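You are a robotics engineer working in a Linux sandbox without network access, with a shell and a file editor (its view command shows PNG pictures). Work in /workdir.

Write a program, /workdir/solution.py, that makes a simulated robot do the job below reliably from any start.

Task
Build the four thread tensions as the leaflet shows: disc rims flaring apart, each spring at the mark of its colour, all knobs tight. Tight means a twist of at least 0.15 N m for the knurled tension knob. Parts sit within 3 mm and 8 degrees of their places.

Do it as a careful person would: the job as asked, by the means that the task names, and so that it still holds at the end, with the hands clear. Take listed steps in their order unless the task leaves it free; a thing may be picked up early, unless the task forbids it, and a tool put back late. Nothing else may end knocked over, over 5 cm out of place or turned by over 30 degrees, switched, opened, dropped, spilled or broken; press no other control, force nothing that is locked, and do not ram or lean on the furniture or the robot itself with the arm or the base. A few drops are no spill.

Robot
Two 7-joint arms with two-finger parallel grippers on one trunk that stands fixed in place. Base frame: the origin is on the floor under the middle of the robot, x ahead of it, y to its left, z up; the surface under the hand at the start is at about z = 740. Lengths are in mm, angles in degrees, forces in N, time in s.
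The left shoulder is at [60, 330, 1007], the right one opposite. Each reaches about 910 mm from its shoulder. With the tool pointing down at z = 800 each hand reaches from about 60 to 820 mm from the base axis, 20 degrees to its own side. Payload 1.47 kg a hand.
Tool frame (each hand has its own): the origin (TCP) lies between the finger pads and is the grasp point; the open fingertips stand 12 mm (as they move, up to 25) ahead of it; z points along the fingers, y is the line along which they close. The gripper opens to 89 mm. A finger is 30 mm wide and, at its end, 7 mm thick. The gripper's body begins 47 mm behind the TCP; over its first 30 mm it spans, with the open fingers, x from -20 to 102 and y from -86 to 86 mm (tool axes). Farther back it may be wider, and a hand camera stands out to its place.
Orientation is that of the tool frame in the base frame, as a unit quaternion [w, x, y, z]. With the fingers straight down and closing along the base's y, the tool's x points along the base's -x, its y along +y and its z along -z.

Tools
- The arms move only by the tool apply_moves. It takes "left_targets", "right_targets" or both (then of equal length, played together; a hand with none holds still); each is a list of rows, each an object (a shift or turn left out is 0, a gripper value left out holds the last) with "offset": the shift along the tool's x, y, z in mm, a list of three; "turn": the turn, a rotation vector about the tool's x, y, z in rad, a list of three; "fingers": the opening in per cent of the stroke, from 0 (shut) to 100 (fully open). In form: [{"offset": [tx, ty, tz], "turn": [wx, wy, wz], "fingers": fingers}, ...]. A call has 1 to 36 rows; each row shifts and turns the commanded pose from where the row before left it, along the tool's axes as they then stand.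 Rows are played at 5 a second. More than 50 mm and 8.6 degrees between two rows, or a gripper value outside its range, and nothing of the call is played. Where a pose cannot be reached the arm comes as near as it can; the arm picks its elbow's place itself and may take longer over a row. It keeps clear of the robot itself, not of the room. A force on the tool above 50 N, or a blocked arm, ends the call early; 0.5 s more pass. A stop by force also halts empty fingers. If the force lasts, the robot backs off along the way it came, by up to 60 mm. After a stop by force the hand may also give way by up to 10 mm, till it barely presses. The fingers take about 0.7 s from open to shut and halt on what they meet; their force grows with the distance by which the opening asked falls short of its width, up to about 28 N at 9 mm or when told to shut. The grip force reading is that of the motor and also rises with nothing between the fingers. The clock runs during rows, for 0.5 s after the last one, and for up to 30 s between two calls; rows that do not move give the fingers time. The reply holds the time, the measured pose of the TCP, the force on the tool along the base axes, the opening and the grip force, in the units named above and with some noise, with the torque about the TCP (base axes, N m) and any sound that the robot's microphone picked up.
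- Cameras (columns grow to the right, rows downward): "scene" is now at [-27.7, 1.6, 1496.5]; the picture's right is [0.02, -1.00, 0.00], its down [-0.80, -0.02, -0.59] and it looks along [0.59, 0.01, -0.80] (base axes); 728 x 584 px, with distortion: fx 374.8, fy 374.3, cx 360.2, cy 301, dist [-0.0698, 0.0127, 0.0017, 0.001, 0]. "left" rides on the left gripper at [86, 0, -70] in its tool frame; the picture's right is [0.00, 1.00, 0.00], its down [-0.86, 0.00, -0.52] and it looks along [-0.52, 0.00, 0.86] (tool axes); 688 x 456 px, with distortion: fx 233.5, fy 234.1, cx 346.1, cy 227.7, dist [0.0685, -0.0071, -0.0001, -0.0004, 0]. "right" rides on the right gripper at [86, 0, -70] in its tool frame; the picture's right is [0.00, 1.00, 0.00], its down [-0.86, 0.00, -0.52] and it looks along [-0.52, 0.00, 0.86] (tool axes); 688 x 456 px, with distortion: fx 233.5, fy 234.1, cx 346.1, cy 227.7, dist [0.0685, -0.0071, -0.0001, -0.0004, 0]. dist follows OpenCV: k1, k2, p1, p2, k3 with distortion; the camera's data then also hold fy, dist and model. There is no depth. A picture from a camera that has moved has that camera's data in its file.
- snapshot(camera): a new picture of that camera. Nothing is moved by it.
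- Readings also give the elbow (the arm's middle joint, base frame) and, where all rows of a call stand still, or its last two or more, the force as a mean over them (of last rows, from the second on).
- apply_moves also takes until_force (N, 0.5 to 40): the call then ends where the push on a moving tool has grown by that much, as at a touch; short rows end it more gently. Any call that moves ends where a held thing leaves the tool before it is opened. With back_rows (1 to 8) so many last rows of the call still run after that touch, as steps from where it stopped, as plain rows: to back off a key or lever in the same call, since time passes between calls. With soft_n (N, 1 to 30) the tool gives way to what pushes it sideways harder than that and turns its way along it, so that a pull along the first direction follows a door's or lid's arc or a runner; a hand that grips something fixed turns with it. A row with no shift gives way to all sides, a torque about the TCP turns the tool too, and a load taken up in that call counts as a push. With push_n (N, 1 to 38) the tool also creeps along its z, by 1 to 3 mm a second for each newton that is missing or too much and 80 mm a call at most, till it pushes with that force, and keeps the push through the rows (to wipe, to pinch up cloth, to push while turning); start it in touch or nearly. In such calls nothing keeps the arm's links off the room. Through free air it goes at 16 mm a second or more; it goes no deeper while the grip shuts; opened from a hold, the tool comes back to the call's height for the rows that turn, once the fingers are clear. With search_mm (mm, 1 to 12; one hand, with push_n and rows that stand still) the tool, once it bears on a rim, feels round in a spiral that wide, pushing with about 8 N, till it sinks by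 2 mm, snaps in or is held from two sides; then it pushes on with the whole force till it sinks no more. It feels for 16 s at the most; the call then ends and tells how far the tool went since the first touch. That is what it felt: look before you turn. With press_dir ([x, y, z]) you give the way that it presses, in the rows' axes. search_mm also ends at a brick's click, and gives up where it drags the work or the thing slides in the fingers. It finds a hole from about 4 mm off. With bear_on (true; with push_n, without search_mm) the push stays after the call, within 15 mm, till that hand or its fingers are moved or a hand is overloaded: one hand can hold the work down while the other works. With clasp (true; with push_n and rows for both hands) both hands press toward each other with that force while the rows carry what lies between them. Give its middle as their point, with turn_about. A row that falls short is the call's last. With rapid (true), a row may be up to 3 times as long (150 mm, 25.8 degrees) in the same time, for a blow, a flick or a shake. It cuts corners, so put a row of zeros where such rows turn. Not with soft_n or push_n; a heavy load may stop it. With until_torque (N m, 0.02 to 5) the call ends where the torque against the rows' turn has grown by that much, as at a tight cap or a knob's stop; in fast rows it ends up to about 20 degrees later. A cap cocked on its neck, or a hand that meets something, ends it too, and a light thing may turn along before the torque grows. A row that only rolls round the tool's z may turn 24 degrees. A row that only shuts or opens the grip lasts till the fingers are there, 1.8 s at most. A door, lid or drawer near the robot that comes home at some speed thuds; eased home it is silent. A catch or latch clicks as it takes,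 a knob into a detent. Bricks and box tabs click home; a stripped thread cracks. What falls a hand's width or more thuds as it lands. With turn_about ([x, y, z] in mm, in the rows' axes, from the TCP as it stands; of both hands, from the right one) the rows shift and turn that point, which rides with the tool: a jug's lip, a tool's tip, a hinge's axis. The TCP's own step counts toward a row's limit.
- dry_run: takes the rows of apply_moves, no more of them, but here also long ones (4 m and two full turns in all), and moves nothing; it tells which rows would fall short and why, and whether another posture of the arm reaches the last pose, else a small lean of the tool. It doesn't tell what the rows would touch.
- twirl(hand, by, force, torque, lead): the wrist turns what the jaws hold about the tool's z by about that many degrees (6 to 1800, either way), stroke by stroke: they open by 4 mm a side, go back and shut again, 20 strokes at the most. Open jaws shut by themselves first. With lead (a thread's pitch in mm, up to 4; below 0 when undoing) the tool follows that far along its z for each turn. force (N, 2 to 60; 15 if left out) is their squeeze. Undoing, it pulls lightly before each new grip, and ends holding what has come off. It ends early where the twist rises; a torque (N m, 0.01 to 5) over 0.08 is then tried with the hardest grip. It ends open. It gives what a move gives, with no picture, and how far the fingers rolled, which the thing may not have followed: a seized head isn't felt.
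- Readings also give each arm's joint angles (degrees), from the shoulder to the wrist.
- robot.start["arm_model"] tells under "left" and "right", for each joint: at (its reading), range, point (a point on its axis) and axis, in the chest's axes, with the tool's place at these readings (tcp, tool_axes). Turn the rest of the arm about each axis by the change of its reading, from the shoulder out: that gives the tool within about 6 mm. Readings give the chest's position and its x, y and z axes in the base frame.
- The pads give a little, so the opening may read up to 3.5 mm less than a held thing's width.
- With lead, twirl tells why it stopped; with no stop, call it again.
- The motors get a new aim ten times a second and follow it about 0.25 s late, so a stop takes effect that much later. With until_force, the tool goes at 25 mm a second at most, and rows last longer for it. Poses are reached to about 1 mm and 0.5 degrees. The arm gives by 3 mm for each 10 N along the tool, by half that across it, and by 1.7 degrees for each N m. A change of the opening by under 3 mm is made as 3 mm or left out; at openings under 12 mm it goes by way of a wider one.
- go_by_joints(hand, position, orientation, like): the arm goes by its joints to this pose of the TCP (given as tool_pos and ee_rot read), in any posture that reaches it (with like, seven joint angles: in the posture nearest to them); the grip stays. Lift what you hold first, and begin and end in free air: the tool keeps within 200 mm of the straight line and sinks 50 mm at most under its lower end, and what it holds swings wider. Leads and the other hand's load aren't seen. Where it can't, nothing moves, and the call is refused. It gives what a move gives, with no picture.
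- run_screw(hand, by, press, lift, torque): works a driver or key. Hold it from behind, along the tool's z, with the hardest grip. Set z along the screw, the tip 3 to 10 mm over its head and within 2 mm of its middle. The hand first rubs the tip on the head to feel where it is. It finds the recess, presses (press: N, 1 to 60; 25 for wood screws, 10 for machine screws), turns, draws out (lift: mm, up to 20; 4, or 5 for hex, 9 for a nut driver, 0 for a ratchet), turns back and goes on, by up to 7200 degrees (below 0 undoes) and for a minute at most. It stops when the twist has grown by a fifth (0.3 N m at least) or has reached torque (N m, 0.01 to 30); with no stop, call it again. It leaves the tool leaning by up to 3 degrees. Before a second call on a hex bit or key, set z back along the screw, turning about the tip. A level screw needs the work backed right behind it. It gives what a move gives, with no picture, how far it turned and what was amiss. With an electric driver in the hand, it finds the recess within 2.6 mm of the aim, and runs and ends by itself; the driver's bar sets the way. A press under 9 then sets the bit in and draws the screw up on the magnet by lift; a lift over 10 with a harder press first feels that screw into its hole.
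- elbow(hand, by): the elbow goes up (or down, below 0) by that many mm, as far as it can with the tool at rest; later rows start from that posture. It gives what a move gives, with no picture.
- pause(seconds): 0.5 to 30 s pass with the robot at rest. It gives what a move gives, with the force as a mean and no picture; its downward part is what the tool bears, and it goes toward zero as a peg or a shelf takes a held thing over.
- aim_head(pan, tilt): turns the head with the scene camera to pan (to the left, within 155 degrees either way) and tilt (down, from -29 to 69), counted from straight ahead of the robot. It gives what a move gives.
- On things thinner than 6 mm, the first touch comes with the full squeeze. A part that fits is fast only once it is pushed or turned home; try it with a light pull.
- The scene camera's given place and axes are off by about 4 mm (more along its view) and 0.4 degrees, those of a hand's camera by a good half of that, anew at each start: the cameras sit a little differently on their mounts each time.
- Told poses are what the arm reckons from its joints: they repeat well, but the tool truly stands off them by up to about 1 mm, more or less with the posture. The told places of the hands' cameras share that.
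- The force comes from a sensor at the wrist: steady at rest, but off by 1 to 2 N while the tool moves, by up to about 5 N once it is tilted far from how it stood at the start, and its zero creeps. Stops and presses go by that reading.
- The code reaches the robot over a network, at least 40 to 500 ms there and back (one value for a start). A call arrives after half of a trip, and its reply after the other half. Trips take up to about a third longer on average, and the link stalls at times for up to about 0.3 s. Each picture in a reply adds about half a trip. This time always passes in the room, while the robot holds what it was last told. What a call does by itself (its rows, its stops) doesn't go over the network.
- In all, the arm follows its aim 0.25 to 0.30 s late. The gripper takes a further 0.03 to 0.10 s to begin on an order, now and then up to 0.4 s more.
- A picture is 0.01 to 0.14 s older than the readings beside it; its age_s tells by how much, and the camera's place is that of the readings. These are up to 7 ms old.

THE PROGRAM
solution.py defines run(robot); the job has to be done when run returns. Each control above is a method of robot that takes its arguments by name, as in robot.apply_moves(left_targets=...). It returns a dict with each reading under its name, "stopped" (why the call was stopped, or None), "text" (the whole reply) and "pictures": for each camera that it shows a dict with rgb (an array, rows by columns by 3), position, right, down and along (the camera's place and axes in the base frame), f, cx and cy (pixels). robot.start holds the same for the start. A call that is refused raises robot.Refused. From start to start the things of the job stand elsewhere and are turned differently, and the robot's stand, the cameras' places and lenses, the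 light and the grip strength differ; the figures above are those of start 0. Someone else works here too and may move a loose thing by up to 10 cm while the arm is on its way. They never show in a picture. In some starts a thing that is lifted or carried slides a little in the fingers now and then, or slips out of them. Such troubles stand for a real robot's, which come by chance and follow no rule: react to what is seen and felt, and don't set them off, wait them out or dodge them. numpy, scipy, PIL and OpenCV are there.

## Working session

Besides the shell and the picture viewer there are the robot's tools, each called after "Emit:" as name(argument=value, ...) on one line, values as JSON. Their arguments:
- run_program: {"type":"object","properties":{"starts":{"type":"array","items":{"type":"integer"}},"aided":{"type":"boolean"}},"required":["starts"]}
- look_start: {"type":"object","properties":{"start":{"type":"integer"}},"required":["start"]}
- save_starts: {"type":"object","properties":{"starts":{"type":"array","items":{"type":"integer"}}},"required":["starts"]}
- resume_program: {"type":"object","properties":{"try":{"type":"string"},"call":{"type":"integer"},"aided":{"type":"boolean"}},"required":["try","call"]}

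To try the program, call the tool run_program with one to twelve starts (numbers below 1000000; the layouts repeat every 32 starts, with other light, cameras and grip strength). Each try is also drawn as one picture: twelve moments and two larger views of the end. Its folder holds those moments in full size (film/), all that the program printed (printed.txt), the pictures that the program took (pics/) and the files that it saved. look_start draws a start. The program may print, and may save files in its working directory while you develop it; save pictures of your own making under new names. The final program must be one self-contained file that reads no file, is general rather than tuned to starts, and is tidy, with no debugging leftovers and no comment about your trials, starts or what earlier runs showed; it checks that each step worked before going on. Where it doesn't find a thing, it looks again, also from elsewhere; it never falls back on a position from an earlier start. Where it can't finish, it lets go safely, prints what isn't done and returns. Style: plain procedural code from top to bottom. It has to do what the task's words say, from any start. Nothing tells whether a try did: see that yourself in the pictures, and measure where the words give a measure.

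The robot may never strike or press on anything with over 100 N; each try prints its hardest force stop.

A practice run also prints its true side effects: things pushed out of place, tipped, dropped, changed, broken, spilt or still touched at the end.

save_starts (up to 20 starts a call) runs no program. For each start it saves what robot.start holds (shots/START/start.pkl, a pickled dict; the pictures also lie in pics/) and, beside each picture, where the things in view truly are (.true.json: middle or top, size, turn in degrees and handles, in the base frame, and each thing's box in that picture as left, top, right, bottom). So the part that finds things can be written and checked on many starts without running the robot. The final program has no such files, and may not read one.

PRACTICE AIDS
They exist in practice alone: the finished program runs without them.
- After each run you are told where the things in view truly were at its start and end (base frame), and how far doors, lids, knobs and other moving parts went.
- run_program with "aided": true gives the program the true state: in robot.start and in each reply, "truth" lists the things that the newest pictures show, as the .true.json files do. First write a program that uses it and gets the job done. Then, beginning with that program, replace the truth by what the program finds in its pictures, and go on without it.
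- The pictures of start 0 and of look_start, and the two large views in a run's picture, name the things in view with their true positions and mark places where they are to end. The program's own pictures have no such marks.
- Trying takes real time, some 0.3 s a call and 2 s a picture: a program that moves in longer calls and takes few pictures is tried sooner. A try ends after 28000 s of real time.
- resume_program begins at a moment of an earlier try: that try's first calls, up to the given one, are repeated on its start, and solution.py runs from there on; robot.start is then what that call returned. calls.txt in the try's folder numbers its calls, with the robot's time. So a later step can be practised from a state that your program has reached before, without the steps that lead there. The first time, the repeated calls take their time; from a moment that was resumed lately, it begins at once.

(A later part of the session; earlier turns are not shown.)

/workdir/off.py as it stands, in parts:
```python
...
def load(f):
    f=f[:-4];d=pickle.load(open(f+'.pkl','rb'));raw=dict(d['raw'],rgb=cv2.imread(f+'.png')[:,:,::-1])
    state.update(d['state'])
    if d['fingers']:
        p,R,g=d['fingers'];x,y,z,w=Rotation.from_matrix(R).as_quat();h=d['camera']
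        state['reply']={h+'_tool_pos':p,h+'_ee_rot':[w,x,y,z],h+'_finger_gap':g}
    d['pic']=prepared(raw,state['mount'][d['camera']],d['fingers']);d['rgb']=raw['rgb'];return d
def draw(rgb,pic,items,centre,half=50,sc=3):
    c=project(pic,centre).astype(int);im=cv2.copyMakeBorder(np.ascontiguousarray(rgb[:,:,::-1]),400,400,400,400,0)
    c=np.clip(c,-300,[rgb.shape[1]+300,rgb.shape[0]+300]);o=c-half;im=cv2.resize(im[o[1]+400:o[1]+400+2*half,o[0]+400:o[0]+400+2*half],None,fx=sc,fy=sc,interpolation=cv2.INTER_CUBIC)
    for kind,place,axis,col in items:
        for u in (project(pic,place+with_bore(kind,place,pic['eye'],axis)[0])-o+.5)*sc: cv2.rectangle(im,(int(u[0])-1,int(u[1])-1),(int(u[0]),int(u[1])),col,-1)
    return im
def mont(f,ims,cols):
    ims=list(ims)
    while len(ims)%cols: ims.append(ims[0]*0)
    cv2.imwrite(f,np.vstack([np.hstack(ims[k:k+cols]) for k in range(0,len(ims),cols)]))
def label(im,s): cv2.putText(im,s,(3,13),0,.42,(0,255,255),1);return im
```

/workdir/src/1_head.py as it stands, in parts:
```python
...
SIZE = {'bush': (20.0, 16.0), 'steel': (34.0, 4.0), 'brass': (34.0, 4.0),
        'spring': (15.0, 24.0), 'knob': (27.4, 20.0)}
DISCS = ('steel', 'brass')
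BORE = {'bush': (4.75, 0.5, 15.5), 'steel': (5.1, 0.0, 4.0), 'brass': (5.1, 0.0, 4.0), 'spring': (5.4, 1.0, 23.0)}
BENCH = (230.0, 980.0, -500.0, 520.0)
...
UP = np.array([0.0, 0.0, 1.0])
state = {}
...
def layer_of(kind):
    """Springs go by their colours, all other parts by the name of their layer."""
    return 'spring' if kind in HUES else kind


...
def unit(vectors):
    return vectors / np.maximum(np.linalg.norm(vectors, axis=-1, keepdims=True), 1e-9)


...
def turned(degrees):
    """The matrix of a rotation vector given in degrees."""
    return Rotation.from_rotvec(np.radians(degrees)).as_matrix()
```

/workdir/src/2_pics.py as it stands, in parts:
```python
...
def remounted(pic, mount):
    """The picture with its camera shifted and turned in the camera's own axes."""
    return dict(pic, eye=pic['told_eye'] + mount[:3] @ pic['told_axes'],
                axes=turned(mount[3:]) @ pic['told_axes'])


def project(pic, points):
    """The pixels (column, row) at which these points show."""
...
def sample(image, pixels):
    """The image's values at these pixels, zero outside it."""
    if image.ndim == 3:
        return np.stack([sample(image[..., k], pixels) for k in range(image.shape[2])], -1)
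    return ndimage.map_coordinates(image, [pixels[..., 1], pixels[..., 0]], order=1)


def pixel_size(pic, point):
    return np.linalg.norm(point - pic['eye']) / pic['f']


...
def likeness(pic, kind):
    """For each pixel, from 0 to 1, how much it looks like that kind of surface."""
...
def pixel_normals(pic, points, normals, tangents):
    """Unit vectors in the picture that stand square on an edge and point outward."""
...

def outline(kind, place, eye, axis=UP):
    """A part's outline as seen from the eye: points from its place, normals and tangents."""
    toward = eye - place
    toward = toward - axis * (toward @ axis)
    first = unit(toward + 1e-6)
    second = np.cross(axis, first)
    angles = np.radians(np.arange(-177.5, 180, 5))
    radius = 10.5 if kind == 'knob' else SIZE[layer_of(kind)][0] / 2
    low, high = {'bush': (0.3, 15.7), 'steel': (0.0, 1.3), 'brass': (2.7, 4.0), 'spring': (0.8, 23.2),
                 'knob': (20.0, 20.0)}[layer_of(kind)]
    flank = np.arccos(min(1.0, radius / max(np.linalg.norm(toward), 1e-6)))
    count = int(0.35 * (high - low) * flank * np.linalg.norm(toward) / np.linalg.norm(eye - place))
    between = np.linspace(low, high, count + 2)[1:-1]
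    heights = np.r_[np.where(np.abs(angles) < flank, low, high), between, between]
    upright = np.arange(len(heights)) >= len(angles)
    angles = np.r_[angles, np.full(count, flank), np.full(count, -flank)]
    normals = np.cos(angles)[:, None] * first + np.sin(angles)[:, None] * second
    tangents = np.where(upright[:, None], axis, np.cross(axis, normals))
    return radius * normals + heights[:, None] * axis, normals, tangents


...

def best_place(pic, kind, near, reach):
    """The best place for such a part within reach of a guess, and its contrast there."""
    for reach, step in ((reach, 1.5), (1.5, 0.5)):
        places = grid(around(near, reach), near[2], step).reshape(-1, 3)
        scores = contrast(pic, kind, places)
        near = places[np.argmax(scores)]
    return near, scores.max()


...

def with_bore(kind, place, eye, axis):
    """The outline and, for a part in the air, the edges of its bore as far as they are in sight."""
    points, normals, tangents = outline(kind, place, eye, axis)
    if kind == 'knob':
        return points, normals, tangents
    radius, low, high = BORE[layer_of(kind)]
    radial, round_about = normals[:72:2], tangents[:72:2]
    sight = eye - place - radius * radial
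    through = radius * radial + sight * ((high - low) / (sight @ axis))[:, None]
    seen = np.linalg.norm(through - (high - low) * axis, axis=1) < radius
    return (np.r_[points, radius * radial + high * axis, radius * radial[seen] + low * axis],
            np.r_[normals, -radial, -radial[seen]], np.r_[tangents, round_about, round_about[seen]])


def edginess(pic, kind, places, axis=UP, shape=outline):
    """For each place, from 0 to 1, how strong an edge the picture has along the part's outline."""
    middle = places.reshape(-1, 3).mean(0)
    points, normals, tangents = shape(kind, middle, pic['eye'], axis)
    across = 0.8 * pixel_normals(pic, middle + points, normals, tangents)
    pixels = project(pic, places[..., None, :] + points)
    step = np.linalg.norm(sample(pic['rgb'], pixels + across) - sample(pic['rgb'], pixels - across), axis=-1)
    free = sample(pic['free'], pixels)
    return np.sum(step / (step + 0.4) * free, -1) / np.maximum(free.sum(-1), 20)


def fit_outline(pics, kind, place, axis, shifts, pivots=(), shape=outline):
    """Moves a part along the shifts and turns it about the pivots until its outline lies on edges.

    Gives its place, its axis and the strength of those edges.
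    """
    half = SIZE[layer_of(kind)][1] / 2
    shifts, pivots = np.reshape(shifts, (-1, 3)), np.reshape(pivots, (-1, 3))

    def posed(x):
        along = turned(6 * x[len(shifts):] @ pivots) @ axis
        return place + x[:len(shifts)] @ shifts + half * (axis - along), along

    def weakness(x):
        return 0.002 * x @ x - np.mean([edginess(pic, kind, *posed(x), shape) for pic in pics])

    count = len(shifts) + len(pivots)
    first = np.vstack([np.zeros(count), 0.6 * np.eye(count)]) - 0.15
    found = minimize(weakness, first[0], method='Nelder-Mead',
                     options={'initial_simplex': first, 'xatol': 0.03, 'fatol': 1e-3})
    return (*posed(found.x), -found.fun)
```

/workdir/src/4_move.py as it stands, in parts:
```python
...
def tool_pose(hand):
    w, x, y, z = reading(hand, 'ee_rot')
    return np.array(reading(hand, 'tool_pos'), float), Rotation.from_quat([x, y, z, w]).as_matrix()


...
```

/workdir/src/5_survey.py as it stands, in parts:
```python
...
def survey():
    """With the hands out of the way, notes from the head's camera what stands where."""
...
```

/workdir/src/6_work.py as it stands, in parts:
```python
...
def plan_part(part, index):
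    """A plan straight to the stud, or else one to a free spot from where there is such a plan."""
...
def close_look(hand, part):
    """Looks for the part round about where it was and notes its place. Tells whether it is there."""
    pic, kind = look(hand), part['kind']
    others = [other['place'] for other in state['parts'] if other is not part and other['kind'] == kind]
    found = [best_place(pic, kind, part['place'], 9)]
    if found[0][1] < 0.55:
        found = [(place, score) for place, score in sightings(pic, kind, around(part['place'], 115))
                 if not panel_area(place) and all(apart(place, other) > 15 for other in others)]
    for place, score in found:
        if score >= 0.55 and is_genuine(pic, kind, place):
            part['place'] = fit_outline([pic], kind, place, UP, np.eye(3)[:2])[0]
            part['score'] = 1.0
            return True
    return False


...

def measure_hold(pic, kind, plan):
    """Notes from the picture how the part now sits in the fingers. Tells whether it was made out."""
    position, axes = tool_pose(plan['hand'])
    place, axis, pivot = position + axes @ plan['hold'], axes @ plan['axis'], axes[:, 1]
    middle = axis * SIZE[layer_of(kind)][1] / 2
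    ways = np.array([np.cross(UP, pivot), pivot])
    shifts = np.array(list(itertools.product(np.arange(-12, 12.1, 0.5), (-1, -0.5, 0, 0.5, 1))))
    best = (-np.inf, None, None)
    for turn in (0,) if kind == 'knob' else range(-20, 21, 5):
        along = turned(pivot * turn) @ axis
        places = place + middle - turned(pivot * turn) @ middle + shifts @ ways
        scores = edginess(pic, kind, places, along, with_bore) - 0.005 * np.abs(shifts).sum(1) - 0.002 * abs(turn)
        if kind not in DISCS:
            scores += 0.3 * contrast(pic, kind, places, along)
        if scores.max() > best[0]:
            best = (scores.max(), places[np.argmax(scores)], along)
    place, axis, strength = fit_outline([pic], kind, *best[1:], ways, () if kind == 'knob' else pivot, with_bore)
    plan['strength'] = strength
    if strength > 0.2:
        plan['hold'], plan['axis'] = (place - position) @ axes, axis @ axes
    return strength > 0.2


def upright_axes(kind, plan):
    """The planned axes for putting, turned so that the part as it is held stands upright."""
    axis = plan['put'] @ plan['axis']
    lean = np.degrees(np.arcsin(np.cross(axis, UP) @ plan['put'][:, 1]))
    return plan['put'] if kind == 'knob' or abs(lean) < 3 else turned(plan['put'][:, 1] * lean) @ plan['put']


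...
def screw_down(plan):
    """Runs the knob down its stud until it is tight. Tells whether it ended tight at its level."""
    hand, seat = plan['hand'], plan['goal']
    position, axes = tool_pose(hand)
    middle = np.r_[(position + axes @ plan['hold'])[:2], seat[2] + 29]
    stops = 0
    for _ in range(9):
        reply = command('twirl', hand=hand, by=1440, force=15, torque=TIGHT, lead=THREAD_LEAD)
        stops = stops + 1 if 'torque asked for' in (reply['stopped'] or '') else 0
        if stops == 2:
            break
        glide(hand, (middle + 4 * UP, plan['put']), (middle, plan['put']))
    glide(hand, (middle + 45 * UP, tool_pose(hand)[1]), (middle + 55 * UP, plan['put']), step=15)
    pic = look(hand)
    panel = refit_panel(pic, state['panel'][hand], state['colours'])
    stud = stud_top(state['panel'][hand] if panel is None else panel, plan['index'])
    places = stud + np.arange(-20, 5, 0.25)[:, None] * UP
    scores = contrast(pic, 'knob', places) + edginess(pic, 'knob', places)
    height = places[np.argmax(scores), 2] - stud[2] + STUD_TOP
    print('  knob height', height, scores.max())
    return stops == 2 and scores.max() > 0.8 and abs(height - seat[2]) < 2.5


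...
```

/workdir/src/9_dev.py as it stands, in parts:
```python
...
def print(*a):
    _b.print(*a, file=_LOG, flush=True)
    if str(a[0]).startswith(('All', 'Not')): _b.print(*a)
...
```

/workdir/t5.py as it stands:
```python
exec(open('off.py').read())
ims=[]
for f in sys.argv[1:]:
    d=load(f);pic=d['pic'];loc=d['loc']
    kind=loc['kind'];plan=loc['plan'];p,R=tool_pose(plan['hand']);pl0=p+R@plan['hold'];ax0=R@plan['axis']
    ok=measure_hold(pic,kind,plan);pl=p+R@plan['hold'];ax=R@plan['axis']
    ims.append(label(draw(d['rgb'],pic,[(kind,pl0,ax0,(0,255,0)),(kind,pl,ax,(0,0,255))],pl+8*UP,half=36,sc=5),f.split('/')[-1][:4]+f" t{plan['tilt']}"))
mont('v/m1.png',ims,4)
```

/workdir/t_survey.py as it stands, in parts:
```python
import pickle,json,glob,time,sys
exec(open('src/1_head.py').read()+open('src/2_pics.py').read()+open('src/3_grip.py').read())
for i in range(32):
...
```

View /workdir/v/m1.png

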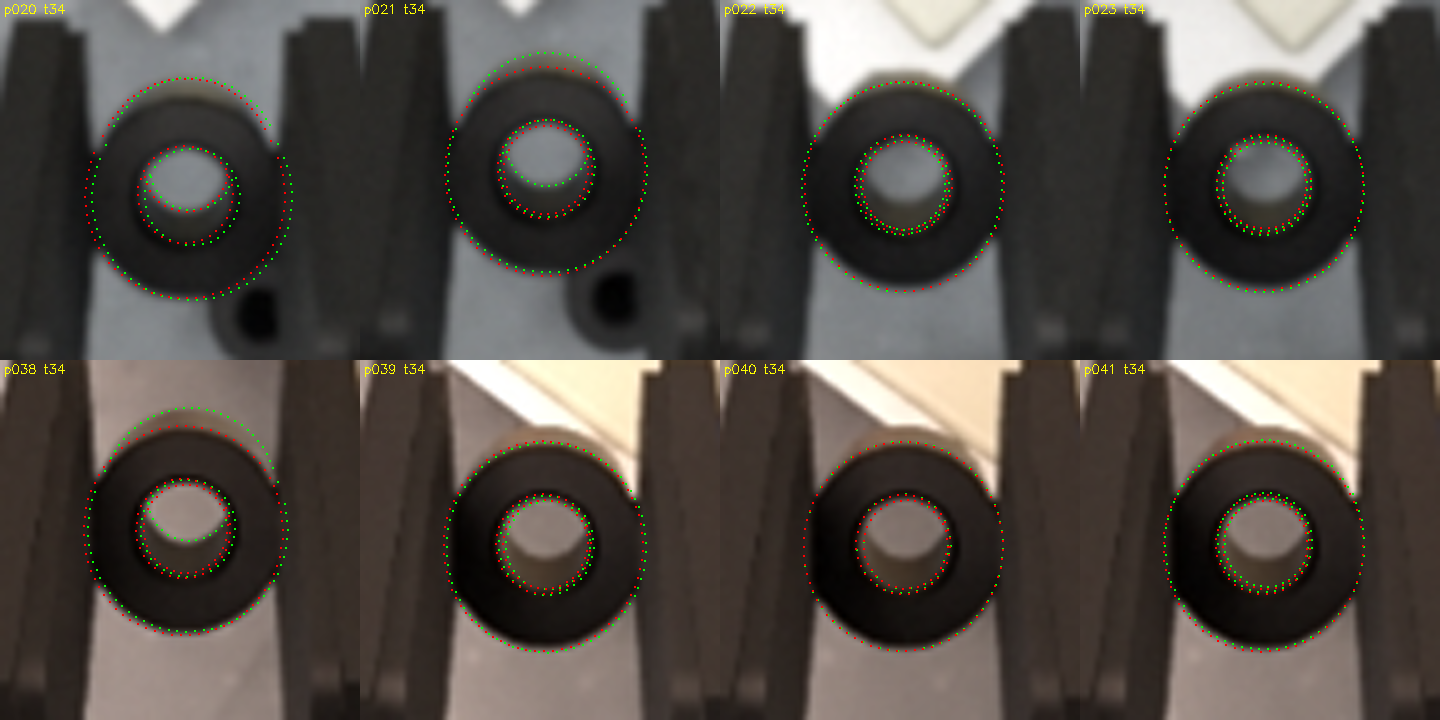

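```bash
cd /workdir && grep -h -e 'seated.*False' -e 'knob height' runs/013_start{7,8}/log.txt | cut -c1-100; grep 'close.*False' runs/013_start*/log.txt | cut -c10-130; grep -A3 'choose bush 3' runs/013_start7/log.txt | head -12 | cut -c1-330; grep -B16 'the knob is not' runs/013_start7/log.txt | cut -c1-140
cat > t10.py <<'E'
exec(open('off.py').read())
import re
ims=[]
for d0 in sys.argv[1:]:
  for l in open(d0+'/log.txt'):
    m=re.match(r'  (seated|close) (\S+) False',l)
    if not m: continue
    d=load(f'{d0}/{m[2]}.png');loc=d['loc']
    pl=loc['plan']['goal'] if m[1]=='seated' else loc['part']['place']
    ims.append(label(draw(d['rgb'],d['pic'],[],pl,half=50,sc=2),d0[-7:]+' '+m[2][:4]+m[2][-7:]))
mont('v/m1.png',ims,7)
E
python3 t10.py runs/013_start{2,3,6,7,8}
```

```text
  seated p028_is_seated_brass False ([590.0, 88.0, 780.0], 0)
  knob height 804.25 1.5797155
  seated p073_is_seated_brass False ([590.0, 26.0, 780.0], 0)
  knob height 803.75 1.7039648
  knob height 803.5 1.7132804
  knob height 806.5 1.7257156
  knob height 805.0 1.7291844
  seated p074_is_seated_brass False ([540.0, 26.0, 780.0], 0)
  seated p083_is_seated_brass False ([540.0, -98.0, 780.0], 0)
  knob height 803.5 1.7563953
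  knob height 805.0 1.7810991
  knob height 805.75 1.7850549
start2/log.txt:  close p031_close_look_yellow False [644.5, 306.0, 740.0] ('err', [-79.5, -8.0], 'tilt', 0)
start3/log.txt:  close p028_close_look_yellow False [689.0, 301.5, 740.0] ('err', [-56.0, 139.5], 'tilt', 0)
start3/log.txt:  close p029_close_look_yellow False [628.5, 301.0, 740.0] ('err', [7.5, 142.0], 'tilt', 0)
start3/log.txt:  close p030_close_look_yellow False [568.5, 301.0, 740.0] ('err', [-52.5, 142.0], 'tilt', 0)
start6/log.txt:  close p031_close_look_yellow False [519.0, 250.0, 740.0] ('err', [-12.0, 96.0], 'tilt', 0)
start7/log.txt:  close p029_close_look_yellow False [686.5, 352.0, 740.0] ('err', [102.5, 48.0], 'tilt', 0)
start7/log.txt:  close p030_close_look_yellow False [626.5, 351.0, 740.0] ('err', [42.5, 47.0], 'tilt', 0)
start7/log.txt:  close p031_close_look_yellow False [565.5, 351.0, 740.0] ('err', [-18.5, 47.0], 'tilt', 0)
start7/log.txt:  close p051_close_look_bush False [573.0, 450.5, 740.0] ('err', [-75.0, 354.5], 'tilt', 0)
start7/log.txt:  close p053_close_look_bush False [572.5, 450.5, 740.0] ('err', [-75.5, 354.5], 'tilt', 0)
start7/log.txt:  close p055_close_look_bush False [573.0, 450.5, 740.0] ('err', [-75.0, 354.5], 'tilt', 0)
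start7/log.txt:  close p057_close_look_bush False [572.5, 451.0, 740.0] ('err', [-75.5, 355.0], 'tilt', 0)
start7/log.txt:  close p059_close_look_bush False [573.0, 450.5, 740.0] ('err', [-75.0, 354.5], 'tilt', 0)
start8/log.txt:  close p039_close_look_yellow False [641.5, 351.0, 740.0] ('err', [29.5, 68.0], 'tilt', 0)
start8/log.txt:  close p040_close_look_yellow False [581.5, 351.0, 740.0] ('err', [-30.5, 68.0], 'tilt', 0)
start8/log.txt:  close p041_close_look_yellow False [521.5, 351.5, 740.0] ('err', [-90.5, 68.5], 'tilt', 0)
[681] == choose bush 3 ([573.0, 450.5, 740.0], 'left', 'tilt', 24, 'cost', 12.7, 'yaws', [13.0, -39.0], 'lift', 13.2, 3)
  close p051_close_look_bush False [573.0, 450.5, 740.0] ('err', [-75.0, 354.5], 'tilt', 0)
  take False None
[692] == choose bush 3 None
[697] survey [1.3, 2.5, -1.9] knob(499,-272)0.71 knob(616,-187)0.61 knob(659,-257)0.59 brass(774,-38)0.75 brass(774,25)0.75 brass(774,88)0.75 steel(712,-38)0.91 steel(714,26)0.87 steel(712,-102)0.86 yellow(685,352)0.89 yellow(626,352)0.86 yellow(566,352)0.83 green(606,196)0.81 red(778,280)0.70 blue(580,304)0.66 blue(711,456)0.57
[697] == choose bush 3 ([572.5, 450.5, 740.0], 'left', 'tilt', 24, 'cost', 12.7, 'yaws', [13.0, -39.0], 'lift', 13.2, 3)
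  close p053_close_look_bush False [572.5, 450.5, 740.0] ('err', [-75.5, 354.5], 'tilt', 0)
  take False None
[705] == choose bush 3 None
[710] survey [1.3, 2.3, -1.8] knob(499,-272)0.72 knob(616,-187)0.62 knob(660,-257)0.58 brass(774,25)0.76 brass(774,88)0.74 brass(774,-38)0.72 steel(712,-38)0.91 steel(714,26)0.87 steel(712,-102)0.86 yellow(686,352)0.91 yellow(626,352)0.87 yellow(566,352)0.83 yellow(902,34)0.46 green(606,196)0.80 red(779,280)0.70 blue(580,304)0.6
[710] == choose bush 3 ([573.0, 450.5, 740.0], 'left', 'tilt', 24, 'cost', 12.7, 'yaws', [13.0, -39.0], 'lift', 13.2, 3)
  close p055_close_look_bush False [573.0, 450.5, 740.0] ('err', [-75.0, 354.5], 'tilt', 0)
  take True (27.6, [0.9, -0.4, 30.4], [11.0, 24.0, 4.0, 99.0, -2.0, 57.0, 1.0])
  hold p094_thread_on_knob True [0.2, -0.6, 30.4] lean 0.3 gap 27.6 None
  refit [-0.21, 0.06, 0.05, 0.05]
    stop apply_moves 2.5 stopped in row 12 (right hand): the forc [589.8, -35.7, 845.0] [1.6, 0.9, 0.0]
    stop apply_moves None stopped in row 3 (right hand): it sank a [589.3, -35.8, 844.1] [1.5, 1.0, 0.5]
    search ['the right tool went since the first touch: [-0.2, -0.1, -0.2]', 'stopped in row 3 (right hand): it sank and bears again, or is 
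  thread True [589.8, -34.9, 813.7] [1.5, 1.0, 0.5]
    twirl 1070.0 7 [589.1, -35.5, 841.0] [0.9, 0.8, 0.0] []
    twirl 1070.0 7 [590.0, -35.5, 832.4] [0.7, 0.8, 0.2] []
    stop twirl None the twist at the wrist rose to the torqu [589.7, -35.6, 834.9] [0.2, 0.6, -0.2]
    twirl 51.0 2 [589.7, -35.6, 834.9] [0.2, 0.6, -0.2] ['stopped: the twist at the wrist rose to the torque asked for']
    stop twirl None the twist at the wrist rose to the torqu [589.8, -35.6, 835.4] [0.3, 0.5, 0.0]
    twirl 1.0 2 [589.8, -35.6, 835.4] [0.3, 0.5, 0.0] ['stopped: the twist at the wrist rose to the torque asked for']
  refit [-1.18, -0.24, 0.54, 0.67]
  knob height 803.5 1.7132804
  screwed False
Not done [1572] 2 4 the knob is not seated
```

View /workdir/v/m1.png

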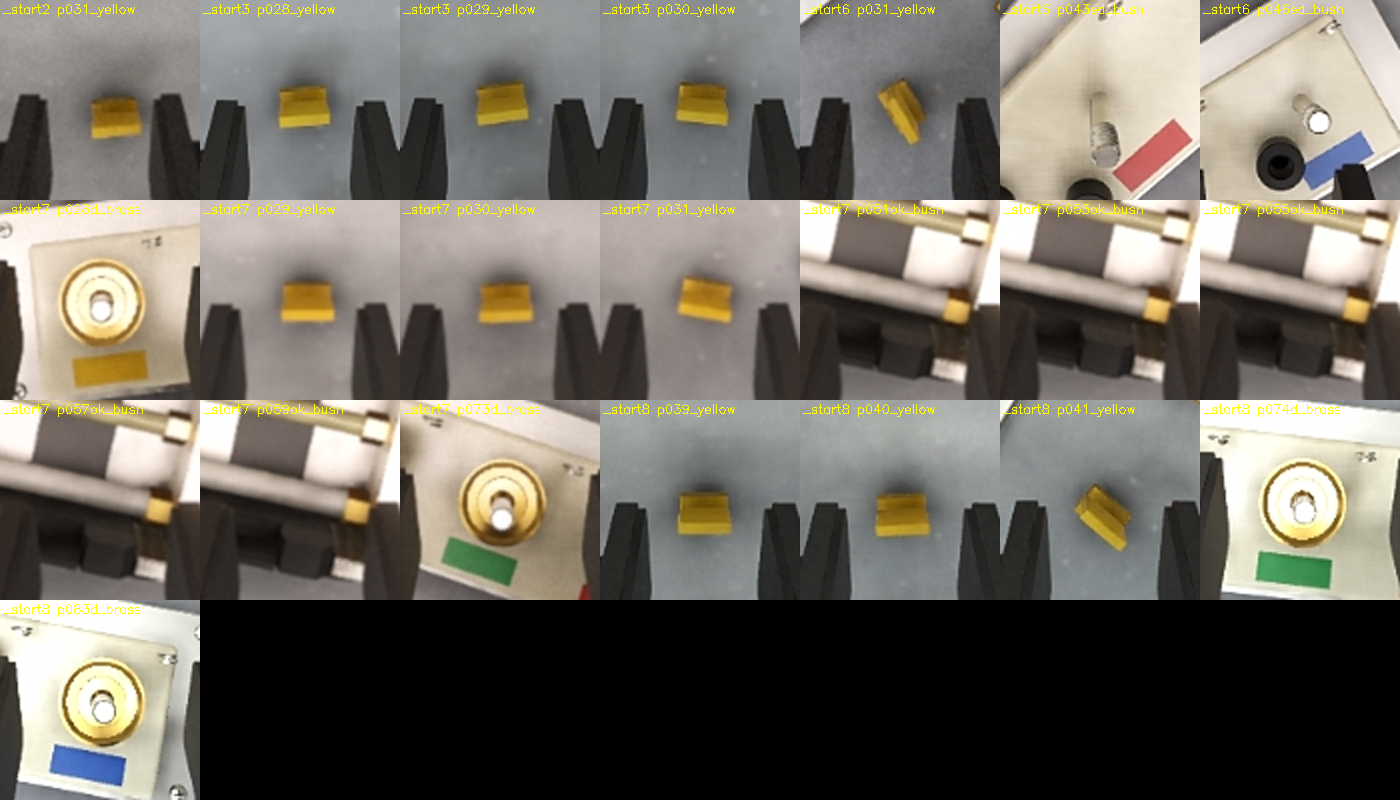

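```bash
cd /workdir && cat > ev.py <<'E'
import sys,re,numpy as np
for d in sys.argv[1:]:
    L=open(d+'/log.txt').read().split('\n');ev=[]
    for i,l in enumerate(L):
        if '== choose' in l and '([' in l: exp=np.array(eval(re.search(r'\((\[.*?\])',l)[1]));kind=l.split()[3];t=l.split()[0]
        if l.startswith('  close') and ' True' in l:
            p=np.array(eval(re.search(r'True (\[.*?\])',l)[1]))
            if np.linalg.norm(p-exp)>9: ev.append(f'{t} moved {kind} {np.linalg.norm(p-exp):.0f}')
            exp=p
        if l.startswith('  take True'): h=np.array(eval(l.split('True')[1])[1]);first=1
        if l.startswith('  hold'):
            g=np.array(eval(re.search(r'e (\[.*?\])',l)[1]))
            m=re.search(r"'err', (\[.*?\]), 'tilt', (\d+)",l)
            if np.linalg.norm(g-h)>2.2 or (m and (np.linalg.norm(eval(m[1]))>2.5 or first and int(m[2])>3)): ev.append(f'{t} {l.split()[1][:4]} {kind} d{(g-h).round(1)} {m and m[0]}')
            h=g;first=0
        if 'held thing' in l or 'SOUND' in l: ev.append(t+l[:110])
    print(d,*ev,sep='\n   ')
E
python3 ev.py runs/013_start* | cut -c1-130; grep -B6 -A4 'held thing' runs/012_start1/log.txt | cut -c1-170; grep -m1 survey runs/013_start7/log.txt
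```

```text
runs/013_start10
runs/013_start11
   [1385] moved knob 90
runs/013_start12
   [452] p038 bush d[-2.8 -0.5 -2. ] 'err', [-1.1, -0.6, 0.7], 'tilt', 1
runs/013_start13
   [80] p021 bush d[-2.4 -0.2 -1.8] 'err', [-0.4, 0.3, 0.3], 'tilt', 1
   [238]    SOUND ['heard: thud']
runs/013_start2
   [573] moved bush 62
runs/013_start3
runs/013_start4
runs/013_start5
   [179] moved yellow 94
runs/013_start6
runs/013_start7
   [492] p041 bush d[-2.2  0.5 -1.6] 'err', [-1.8, -0.1, -0.4], 'tilt', 0
runs/013_start8
runs/013_start9
[72] survey [1.5, 2.2, -1.7] knob(500,-272)0.71 knob(466,-139)0.68 knob(616,-187)0.62 knob(660,-257)0.57 brass(774,25)0.76 brass(774,-102)0.75 brass(774,-39)0.75 brass(774,88)0.72 steel(712,-38)0.90 steel(714,26)0.87 steel(712,-102)0.86 steel(714,90)0.85 yellow(686,352)0.91 yellow(626,351)0.88 yellow(566,351)0.83 yellow(793,157)0.82 green(607,196)0.79 red(779,280)0.72 blue(580,304)0.63 blue(711,456)0.55 blue(709,518)0.52 blue(769,456)0.47 bush(388,200)0.95 bush(564,266)0.92 bush(672,188)0.85 bush(646,98)0.61 bush(673,472)0.54 bush(573,450)0.50
```

```bash
cd /workdir && tail -14 runs/012_start1/log.txt | cut -c1-200; grep 'choose bush' runs/013_start7/log.txt | head -5 | cut -c1-140; tail -8 runs/012_start1/calls.txt; cat > t11.py <<'E'
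exec(open('off.py').read())
for f in ['runs/013_start7/p018_survey_scene.png']:
    d=load(f);state['working']=set();state['parts']=[];state['pins']=[]
    look=lambda c:d['pic']
    survey()
    part=[p for p in state['parts'] if p['kind']=='bush' and p['place'][1]<110][0]
    for built in ([0,0,0,0],[5,0,0,0],[5,1,1,0]):
        state['built']=built;p=plan_part(part,3);print(built,p and {k:p[k] for k in ('cost','hand','tilt')})
    pic=remounted(d['pic'],state['mount']['scene'])
    cv2.imwrite('v/m1.png',draw(d['rgb'],pic,[],part['place'],half=70,sc=5))
E
python3 t11.py
```

```text
  seated p046_is_seated_bush True ([590.0, 26.0, 766.0], 0)
[588] == choose bush 2 ([767.0, 164.5, 740.0], 'left', 'tilt', 24, 'cost', 2.6, 'yaws', [-13.0, -35.0], 'lift', 13.2, 2)
  close p047_close_look_bush True [763.5, 164.9, 740.0] ('err', [-0.5, -0.1], 'tilt', 0)
  take True (19.7, [-8.9, 0.3, 30.5], [12.0, 37.0, 2.0, 86.0, -1.0, 32.0, 1.0])
  hold p048_thread_on_bush True [-8.8, -0.1, 30.6] lean 2.3 gap 19.7 ('err', [-0.3, -0.1, -0.0], 'tilt', 0)
  refit [0.1, -0.15, 0.19, -0.02]
  thread True [589.6, -36.2, 811.0] [0.6, -0.4, 0.4]
  seated p049_is_seated_bush True ([590.0, -35.0, 766.0], 0)
[627] == choose bush 3 ([518.5, 35.5, 740.0], 'left', 'tilt', 24, 'cost', 4.2, 'yaws', [-3.0, -39.0], 'lift', 13.2, 3)
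  close p050_close_look_bush True [517.1, 34.9, 740.0] ('err', [0.1, -0.1], 'tilt', 0)
    stop apply_moves None stopped in row 5 (left hand): the held t [512.2, 35.6, 874.5] [0.2, -0.3, 0.1]
  take True (10.7, [-8.5, -0.1, 29.9], [42.0, 10.0, -7.0, 128.0, -29.0, 24.0, 57.0])
  thread False [531.9, -50.1, 839.5] [0.3, -0.4, 0.7]
Not finished: the bush would not go on.
[72] == choose bush 0 ([671.5, 187.5, 740.0], 'left', 'tilt', 24, 'cost', 1.5, 'yaws', [-13.0, -40.0], 'lift', 0.0, 0)
[492] == choose bush 1 ([388.0, 200.5, 740.0], 'right', 'tilt', 34, 'cost', 2.7, 'yaws', [58.0, 4.0], 'lift', 7.2, 1)
[638] == choose bush 2 ([564.0, 265.5, 740.0], 'right', 'tilt', 24, 'cost', 4.1, 'yaws', [65.0, 59.0], 'lift', 17.6, 2)
[681] == choose bush 3 ([573.0, 450.5, 740.0], 'left', 'tilt', 24, 'cost', 12.7, 'yaws', [13.0, -39.0], 'lift', 13.2, 3)
[692] == choose bush 3 None
271 642.8 s apply_moves
272 644.6 s apply_moves
273 646.1 s apply_moves
274 647.4 s apply_moves
275 649.6 s apply_moves
276 651.5 s apply_moves
277 652.8 s apply_moves
278 656.5 s apply_moves
[0, 0, 0, 0] None
[5, 0, 0, 0] None
[5, 1, 1, 0] None
```

View /workdir/v/m1.png

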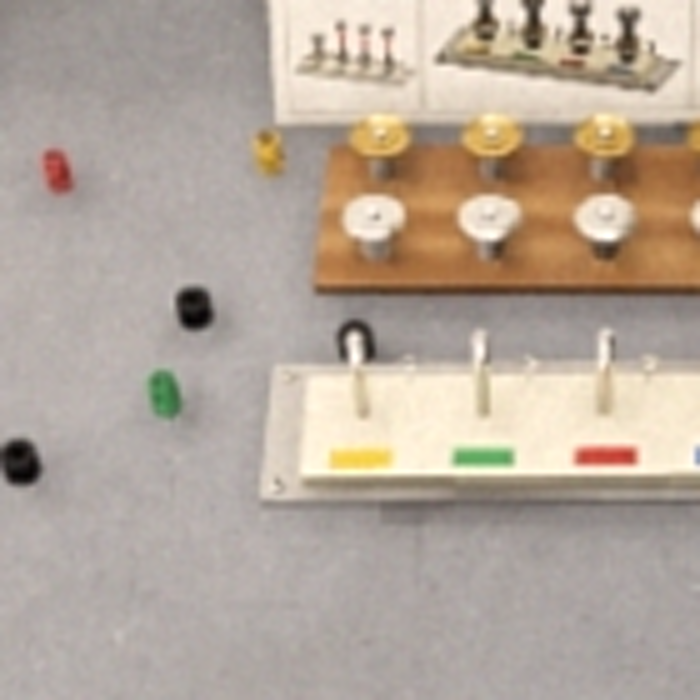

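```bash
cd /workdir && python3 - <<'E'
def sub(f,a,b,new):
    s=open(f).read();i=s.index(a);j=s.index(b,i) if b else len(s);open(f,'w').write(s[:i]+new+s[j:])
def rep(f,a,b):
    s=open(f).read();assert a in s,a;open(f,'w').write(s.replace(a,b))
sub('src/2_pics.py','def with_bore','def fit_outline','''def with_bore(kind, place, eye, axis):
    """The outline and, for a part in the air, the edges of its bore as far as they are in sight."""
    points, normals, tangents = outline(kind, place, eye, axis)
    if kind == 'knob':
        return points, normals, tangents
    radius, low, high = BORE[layer_of(kind)]
    radial, round_about = normals[:72:2], tangents[:72:2]
    sight = eye - place - radius * radial
    through = radius * radial + sight * ((high - low) / (sight @ axis))[:, None]
    seen = np.linalg.norm(through - (high - low) * axis, axis=1) < radius - 0.6
    return (np.r_[points, radius * radial + high * axis, radius * radial[seen] + low * axis],
            np.r_[normals, -radial, -radial[seen]], np.r_[tangents, round_about, round_about[seen]])


def edginess(pic, kind, places, axis=UP, shape=outline):
    """For each place, from about 0 to 1, how much of an edge the picture has along the part's outline."""
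    middle = places.reshape(-1, 3).mean(0)
    points, normals, tangents = shape(kind, middle, pic['eye'], axis)
    across = 0.8 * pixel_normals(pic, middle + points, normals, tangents)
    pixels = project(pic, places[..., None, :] + points)
    step = np.linalg.norm(sample(pic['rgb'], pixels + across) - sample(pic['rgb'], pixels - across), axis=-1)
    return 0.2 + np.sum((step / (step + 0.4) - 0.2) * sample(pic['free'], pixels), -1) / 90


''')
E
cat > t12.py <<'E'
exec(open('off.py').read())
import os,re
np.set_printoptions(precision=1,suppress=True,sign=' ',floatmode='fixed')
R0={}
for d0 in sys.argv[1:]:
  for f in sorted(glob.glob(d0+'/p*thread_on_*.png')):
    n=int(os.path.basename(f)[1:4])
    if not glob.glob(f'{d0}/p{n-1:03d}_close*png'): continue
    d=load(f);pic=d['pic'];plan=d['loc']['plan'];kind=d['loc']['kind'];p,R=tool_pose(plan['hand']);h0=plan['hold'].copy()
    measure_hold(pic,kind,plan);ah=np.cross(UP,R[:,1]);dh=R@(plan['hold']-h0);lean=np.degrees(np.arcsin(R@plan['axis']@ah))
    R0.setdefault((layer_of(kind),plan['tilt']),[]).append([dh@ah,dh@R[:,1],lean,plan['strength']])
    if abs(lean)>6 or abs(dh@ah)>2: print(f,plan['tilt'],np.array(R0[layer_of(kind),plan['tilt']][-1]))
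for k,v in sorted(R0.items()): v=np.array(v);print(k,len(v),v.mean(0)[:3],v.std(0)[:3],'%.2f %.2f'%(v[:,3].min(),v[:,3].mean()))
E
python3 t12.py runs/013_start*
```

```text
runs/013_start10/p027_thread_on_brass.png 34 [ 0.9 -0.5 -7.6  0.6]
runs/013_start10/p066_thread_on_brass.png 34 [ 1.0 -0.7 -7.1  0.6]
runs/013_start10/p069_thread_on_brass.png 34 [ 1.2  0.8 -7.8  0.6]
runs/013_start12/p038_thread_on_bush.png 34 [-3.7 -0.5 13.9  0.6]
runs/013_start2/p029_thread_on_brass.png 34 [ 0.3  0.2 -7.3  0.6]
runs/013_start2/p067_thread_on_brass.png 34 [ 0.8  0.2 -7.7  0.6]
runs/013_start3/p026_thread_on_brass.png 34 [ 0.3 -0.3 -8.1  0.6]
runs/013_start3/p058_thread_on_brass.png 34 [ 0.4 -0.2 -7.5  0.6]
runs/013_start4/p027_thread_on_brass.png 34 [ 0.9 -0.1 -9.3  0.7]
runs/013_start5/p026_thread_on_brass.png 34 [ 0.9 -0.6 -8.3  0.7]
runs/013_start5/p057_thread_on_brass.png 34 [ 1.0 -0.8 -9.4  0.6]
runs/013_start6/p042_thread_on_bush.png 12 [  1.8  -0.0 -16.5   0.5]
runs/013_start6/p057_thread_on_brass.png 24 [  0.3   0.6 -10.2   0.5]
runs/013_start8/p082_thread_on_brass.png 34 [ 0.9  0.8 -9.0  0.6]
('brass', 24) 3 [ 0.0  0.4 -3.0] [ 0.2  0.4  5.1] 0.47 0.53
('brass', 34) 39 [ 0.2 -0.2 -1.7] [ 0.6  0.4  4.3] 0.49 0.61
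('bush', 12) 5 [-0.1 -0.3 -1.9] [ 0.9  0.4  7.4] 0.36 0.43
('bush', 24) 34 [-0.2 -0.3  0.9] [ 0.3  0.5  0.7] 0.48 0.58
('bush', 34) 4 [-0.9 -0.4  4.1] [ 1.6  0.2  5.7] 0.49 0.55
('knob', 0) 41 [-0.2 -0.1 -0.0] [ 0.6  0.5  0.3] 0.41 0.48
('spring', 24) 40 [-0.5 -0.3  1.9] [ 0.4  0.7  0.8] 0.36 0.45
('spring', 34) 1 [-0.3 -0.2  0.9] [ 0.0  0.0  0.0] 0.51 0.51
('steel', 24) 42 [-0.2 -0.1  0.2] [ 0.4  0.6  1.9] 0.41 0.48
```

```bash
cd /workdir && python3 t5.py runs/013_start10/p027_thread_on_brass.png runs/013_start6/p057_thread_on_brass.png runs/013_start12/p038_thread_on_bush.png runs/013_start6/p042_thread_on_bush.png; python3 - <<'E'
import cv2
a=cv2.imread('/workdir/runs/013_start10/p027_thread_on_brass.png');b=cv2.imread('/workdir/runs/013_start4/p024_thread_on_steel.png');c=cv2.imread('/workdir/runs/013_start6/p057_thread_on_brass.png');d=cv2.imread('/workdir/runs/013_start13/p029_thread_on_steel.png')
m=cv2.imread('/workdir/v/m1.png');import numpy as np
cv2.imwrite('/workdir/v/m1.png',np.vstack([m,np.hstack([cv2.resize(i[235:325,301:391],(360,360),interpolation=cv2.INTER_CUBIC) for i in (a,c,b,d if d is not None else b)])]))
E
```

```text
[ WARN:0@0.026] global loadsave.cpp:275 findDecoder imread_('/workdir/runs/013_start13/p029_thread_on_steel.png'): can't open/read file: check file path/integrity
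```

View /workdir/v/m1.png

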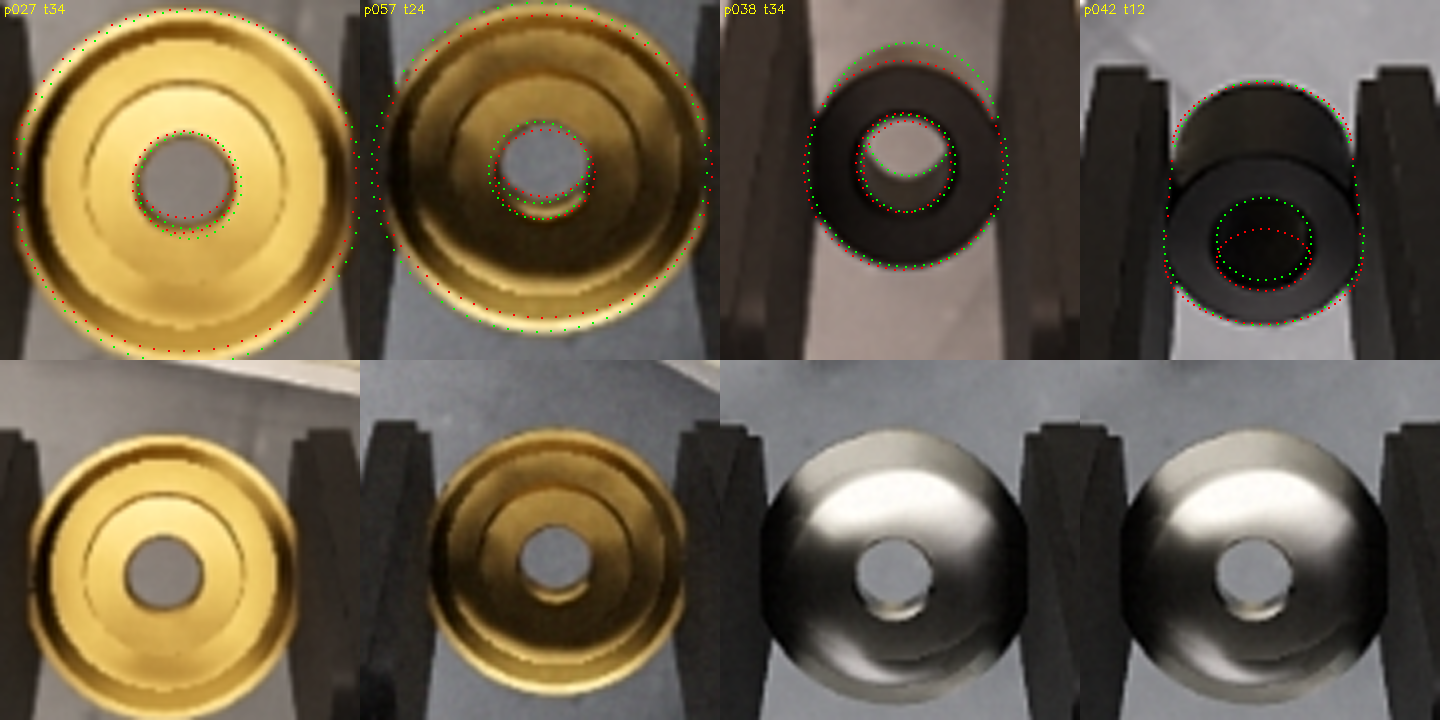

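```bash
cd /workdir && cat > ed.py <<'E'
def sub(f,a,b,new):
    f='src/'+f;s=open(f).read();i=s.index(a);j=s.index(b,i+1) if b else len(s);open(f,'w').write(s[:i]+new+s[j:])
def rep(f,a,b):
    f='src/'+f;s=open(f).read();assert a in s,a;open(f,'w').write(s.replace(a,b))
E
cp -r src src_bak_013 && python3 - <<'E'
exec(open('ed.py').read())
sub('2_pics.py','def outline','def best_place','''def edge_model(kind, place, eye, axis, shape):
    """A part's edges as seen from the eye: points from its place, outward normals and tangents.

    shape is 'cap' for a knob's pale cap, 'outline' for the outline alone, 'all' for the edges within it too.
    """
    radius, low, high = (CAP_RADIUS, 20.0, 20.0) if shape == 'cap' else BODY[layer_of(kind)]
    above = (eye - place) @ axis
    toward = eye - place - above * axis + 1e-6
    angles = np.radians(np.arange(-177.5, 180, 5))
    radial = np.cos(angles)[:, None] * unit(toward) + np.sin(angles)[:, None] * np.cross(axis, unit(toward))
    flank = np.arccos(min(1.0, radius / np.linalg.norm(toward)))
    near = np.abs(angles) < flank
    edges = []

    def add(size, height, which, normals):
        edges.append((size * radial[which] + height * axis, normals[which], np.cross(axis, radial[which])))

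    ends = [(high, 1, above > high), (low, -1, above < low)]
    for height, sign, facing in ends:
        add(radius, height, near ^ facing, radial if facing else np.tile(sign * axis, (len(radial), 1)))
    count = int(0.35 * (high - low) * flank * np.linalg.norm(toward) / np.linalg.norm(eye - place))
    for side in radial[[np.argmin(np.abs(angles - flank)), np.argmin(np.abs(angles + flank))]]:
        heights = np.linspace(low, high, count + 2)[1:-1, None]
        edges.append((radius * side + heights * axis, np.tile(side, (count, 1)), np.tile(axis, (count, 1))))
    for height, sign, facing in ends if shape == 'all' else ():
        every_other = np.arange(len(radial)) % 2 == 0
        if facing and kind == 'knob' and sign > 0:
            add(CAP_RADIUS, 20.0, np.ones_like(near), radial)
        elif facing and kind != 'knob':
            bore, *mouths = BORE[layer_of(kind)]
            back, front = mouths[::sign]
            sight = eye - place - back * axis - bore * radial
            through = bore * radial + (front - back) * (sight / (sight @ axis)[:, None] - axis)
            add(bore, front, every_other, radial)
            add(bore, back, every_other & (np.linalg.norm(through, axis=1) < bore - 0.6), radial)
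            add(radius, height, near & (kind == 'bush'), radial)
    return [np.concatenate(column) for column in zip(*edges)]


def edge_pixels(pic, kind, places, axis, shape):
    """For each place, the pixels of the part's edges; and the outward normals of those edges."""
    middle = places.reshape(-1, 3).mean(0)
    points, normals, tangents = edge_model(kind, middle, pic['eye'], axis, shape)
    return project(pic, places[..., None, :] + points), pixel_normals(pic, middle + points, normals, tangents)


def contrast(pic, kind, places, axis=UP):
    """For each place, how much more the inside of the part's outline looks like it than the outside."""
    by_cap = kind == 'knob' and axis[2] > 0.9
    pixels, across = edge_pixels(pic, kind, places, axis, 'cap' if by_cap else 'outline')
    size = pixel_size(pic, places.reshape(-1, 3).mean(0))
    pixels, across = pixels[..., ::2, :], across[::2]
    inward, outward = (max(1.5 / size, 1), 1.6 / size) if by_cap else (max(1.1 / size, 1), max(1.4 / size, 1.2))
    like = likeness(pic, 'bush' if kind == 'knob' and not by_cap else kind)
    return np.mean(sample(like, pixels - inward * across) - sample(like, pixels + outward * across), -1)


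def edginess(pic, kind, places, axis=UP, shape='outline'):
    """For each place, from about 0 to 1, how much of the part's edges the picture shows."""
    pixels, across = edge_pixels(pic, kind, places, axis, shape)
    step = np.linalg.norm(sample(pic['rgb'], pixels + 0.8 * across) - sample(pic['rgb'], pixels - 0.8 * across), axis=-1)
    return 0.2 + np.sum((step / (step + 0.4) - 0.2) * sample(pic['free'], pixels), -1) / 90


''')
sub('2_pics.py','def with_bore','def fit_outline','')
rep('2_pics.py','pivots=(), shape=outline)',"pivots=(), shape='outline')")
rep('1_head.py',"BORE = {","""BODY = {'bush': (10.0, 0.3, 15.7), 'steel': (17.0, 0.0, 1.3), 'brass': (17.0, 2.7, 4.0),
        'spring': (7.5, 0.8, 23.2), 'knob': (13.5, 6.0, 19.5)}
CAP_RADIUS = 10.5
BORE = {""")
sub('6_work.py','def measure_hold','def upright_axes','''def measure_hold(pic, kind, plan):
    """Notes from the picture how the part now sits in the fingers. A turn is believed only if it is plain."""
    position, axes = tool_pose(plan['hand'])
    place, axis, pivot = position + axes @ plan['hold'], axes @ plan['axis'], axes[:, 1]
    middle = axis * SIZE[layer_of(kind)][1] / 2
    ways = np.array([np.cross(UP, pivot), pivot])
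    shifts = np.array(list(itertools.product(np.arange(-10, 10.1, 0.5), (-1, -0.5, 0, 0.5, 1))))
    shape = 'cap' if kind == 'knob' else 'all'
    fits = []
    for turn in (0,) if kind == 'knob' else range(-20, 21, 4):
        along = turned(pivot * turn) @ axis
        places = place + middle - turned(pivot * turn) @ middle + shifts @ ways
        scores = edginess(pic, kind, places, along, shape) - 0.005 * np.abs(shifts).sum(1)
        if kind not in DISCS:
            scores += 0.3 * contrast(pic, kind, places, along)
        found = fit_outline([pic], kind, places[np.argmax(scores)], along, ways, shape=shape)
        fits.append((found[2] - 0.04 * (turn != 0) - 0.002 * abs(turn), found))
    place, axis, strength = max(fits, key=lambda fit: fit[0])[1]
    plan['strength'] = strength; plan['fits'] = [f[1][2] for f in fits]
    if strength > 0.25:
        plan['hold'], plan['axis'] = (place - position) @ axes, axis @ axes


''')
rep('6_work.py',"fit_outline([pic], kind, place, UP, np.eye(3)[:2])[0]","fit_outline([pic], kind, place, UP, np.eye(3)[:2], shape='all')[0]")
rep('6_work.py',"edginess(pic, 'knob', places)","edginess(pic, 'knob', places, shape='cap')")
E
sed -i "s/with_bore(kind,place,pic\['eye'\],axis)\[0\]/edge_model(kind,place,pic['eye'],axis,'all')[0]/" off.py
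cat > t12.py <<'E'
exec(open('off.py').read())
import os,re
np.set_printoptions(precision=2,suppress=True,sign=' ',floatmode='fixed',linewidth=200)
R0={}
for d0 in sys.argv[1:]:
  for f in sorted(glob.glob(d0+'/p*thread_on_*.png')):
    n=int(os.path.basename(f)[1:4])
    if not glob.glob(f'{d0}/p{n-1:03d}_close*png'): continue
    d=load(f);pic=d['pic'];plan=d['loc']['plan'];kind=d['loc']['kind'];p,R=tool_pose(plan['hand']);h0=plan['hold'].copy()
    measure_hold(pic,kind,plan);ah=np.cross(UP,R[:,1]);dh=R@(plan['hold']-h0);lean=np.degrees(np.arcsin(R@plan['axis']@ah))
    R0.setdefault((layer_of(kind),plan['tilt']),[]).append([dh@ah,dh@R[:,1],lean,plan['strength']]+plan['fits'])
    if abs(lean)>3 or abs(dh@ah)>2: print(f[9:],plan['tilt'],np.array(R0[layer_of(kind),plan['tilt']][-1]))
for k,v in sorted(R0.items()): v=np.array(v);print(k,len(v),v.mean(0)[:3],v.std(0)[:3],'%.2f'%(v[:,3].min()),v[:,4:].mean(0))
E
time python3 t12.py runs/013_start*
```

```text
('brass', 24) 3 [-0.01  0.31  0.17] [ 0.13  0.32  0.28] 0.47 [ 0.37  0.37  0.41  0.46  0.50  0.52  0.51  0.50  0.50  0.41  0.41]
('brass', 34) 39 [-0.04 -0.13 -0.04] [ 0.44  0.42  0.24] 0.49 [ 0.56  0.53  0.54  0.55  0.59  0.60  0.58  0.61  0.57  0.53  0.47]
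('bush', 12) 5 [-0.22 -0.38  0.06] [ 0.21  0.36  0.25] 0.34 [ 0.26  0.24  0.30  0.35  0.40  0.41  0.39  0.38  0.39  0.41  0.42]
('bush', 24) 34 [-0.03 -0.33 -0.05] [ 0.27  0.53  0.25] 0.52 [ 0.33  0.31  0.36  0.38  0.55  0.62  0.48  0.34  0.29  0.28  0.30]
('bush', 34) 4 [ 0.05 -0.36  0.14] [ 0.09  0.24  0.11] 0.55 [ 0.51  0.52  0.52  0.48  0.56  0.63  0.51  0.43  0.37  0.31  0.27]
('knob', 0) 41 [-0.21 -0.07 -0.03] [ 0.65  0.46  0.30] 0.41 [ 0.48]
('spring', 24) 40 [-0.12 -0.24  0.03] [ 0.42  0.64  0.22] 0.33 [ 0.28  0.28  0.31  0.32  0.41  0.42  0.34  0.31  0.25  0.25  0.24]
('spring', 34) 1 [-0.16 -0.20  0.12] [ 0.00  0.00  0.00] 0.50 [ 0.35  0.33  0.37  0.34  0.45  0.50  0.38  0.35  0.27  0.26  0.24]
('steel', 24) 42 [-0.12 -0.09  0.02] [ 0.35  0.58  0.27] 0.41 [ 0.34  0.35  0.39  0.43  0.46  0.48  0.45  0.43  0.40  0.37  0.35]
real	0m49.203s
user	0m48.560s
sys	0m0.348s
```

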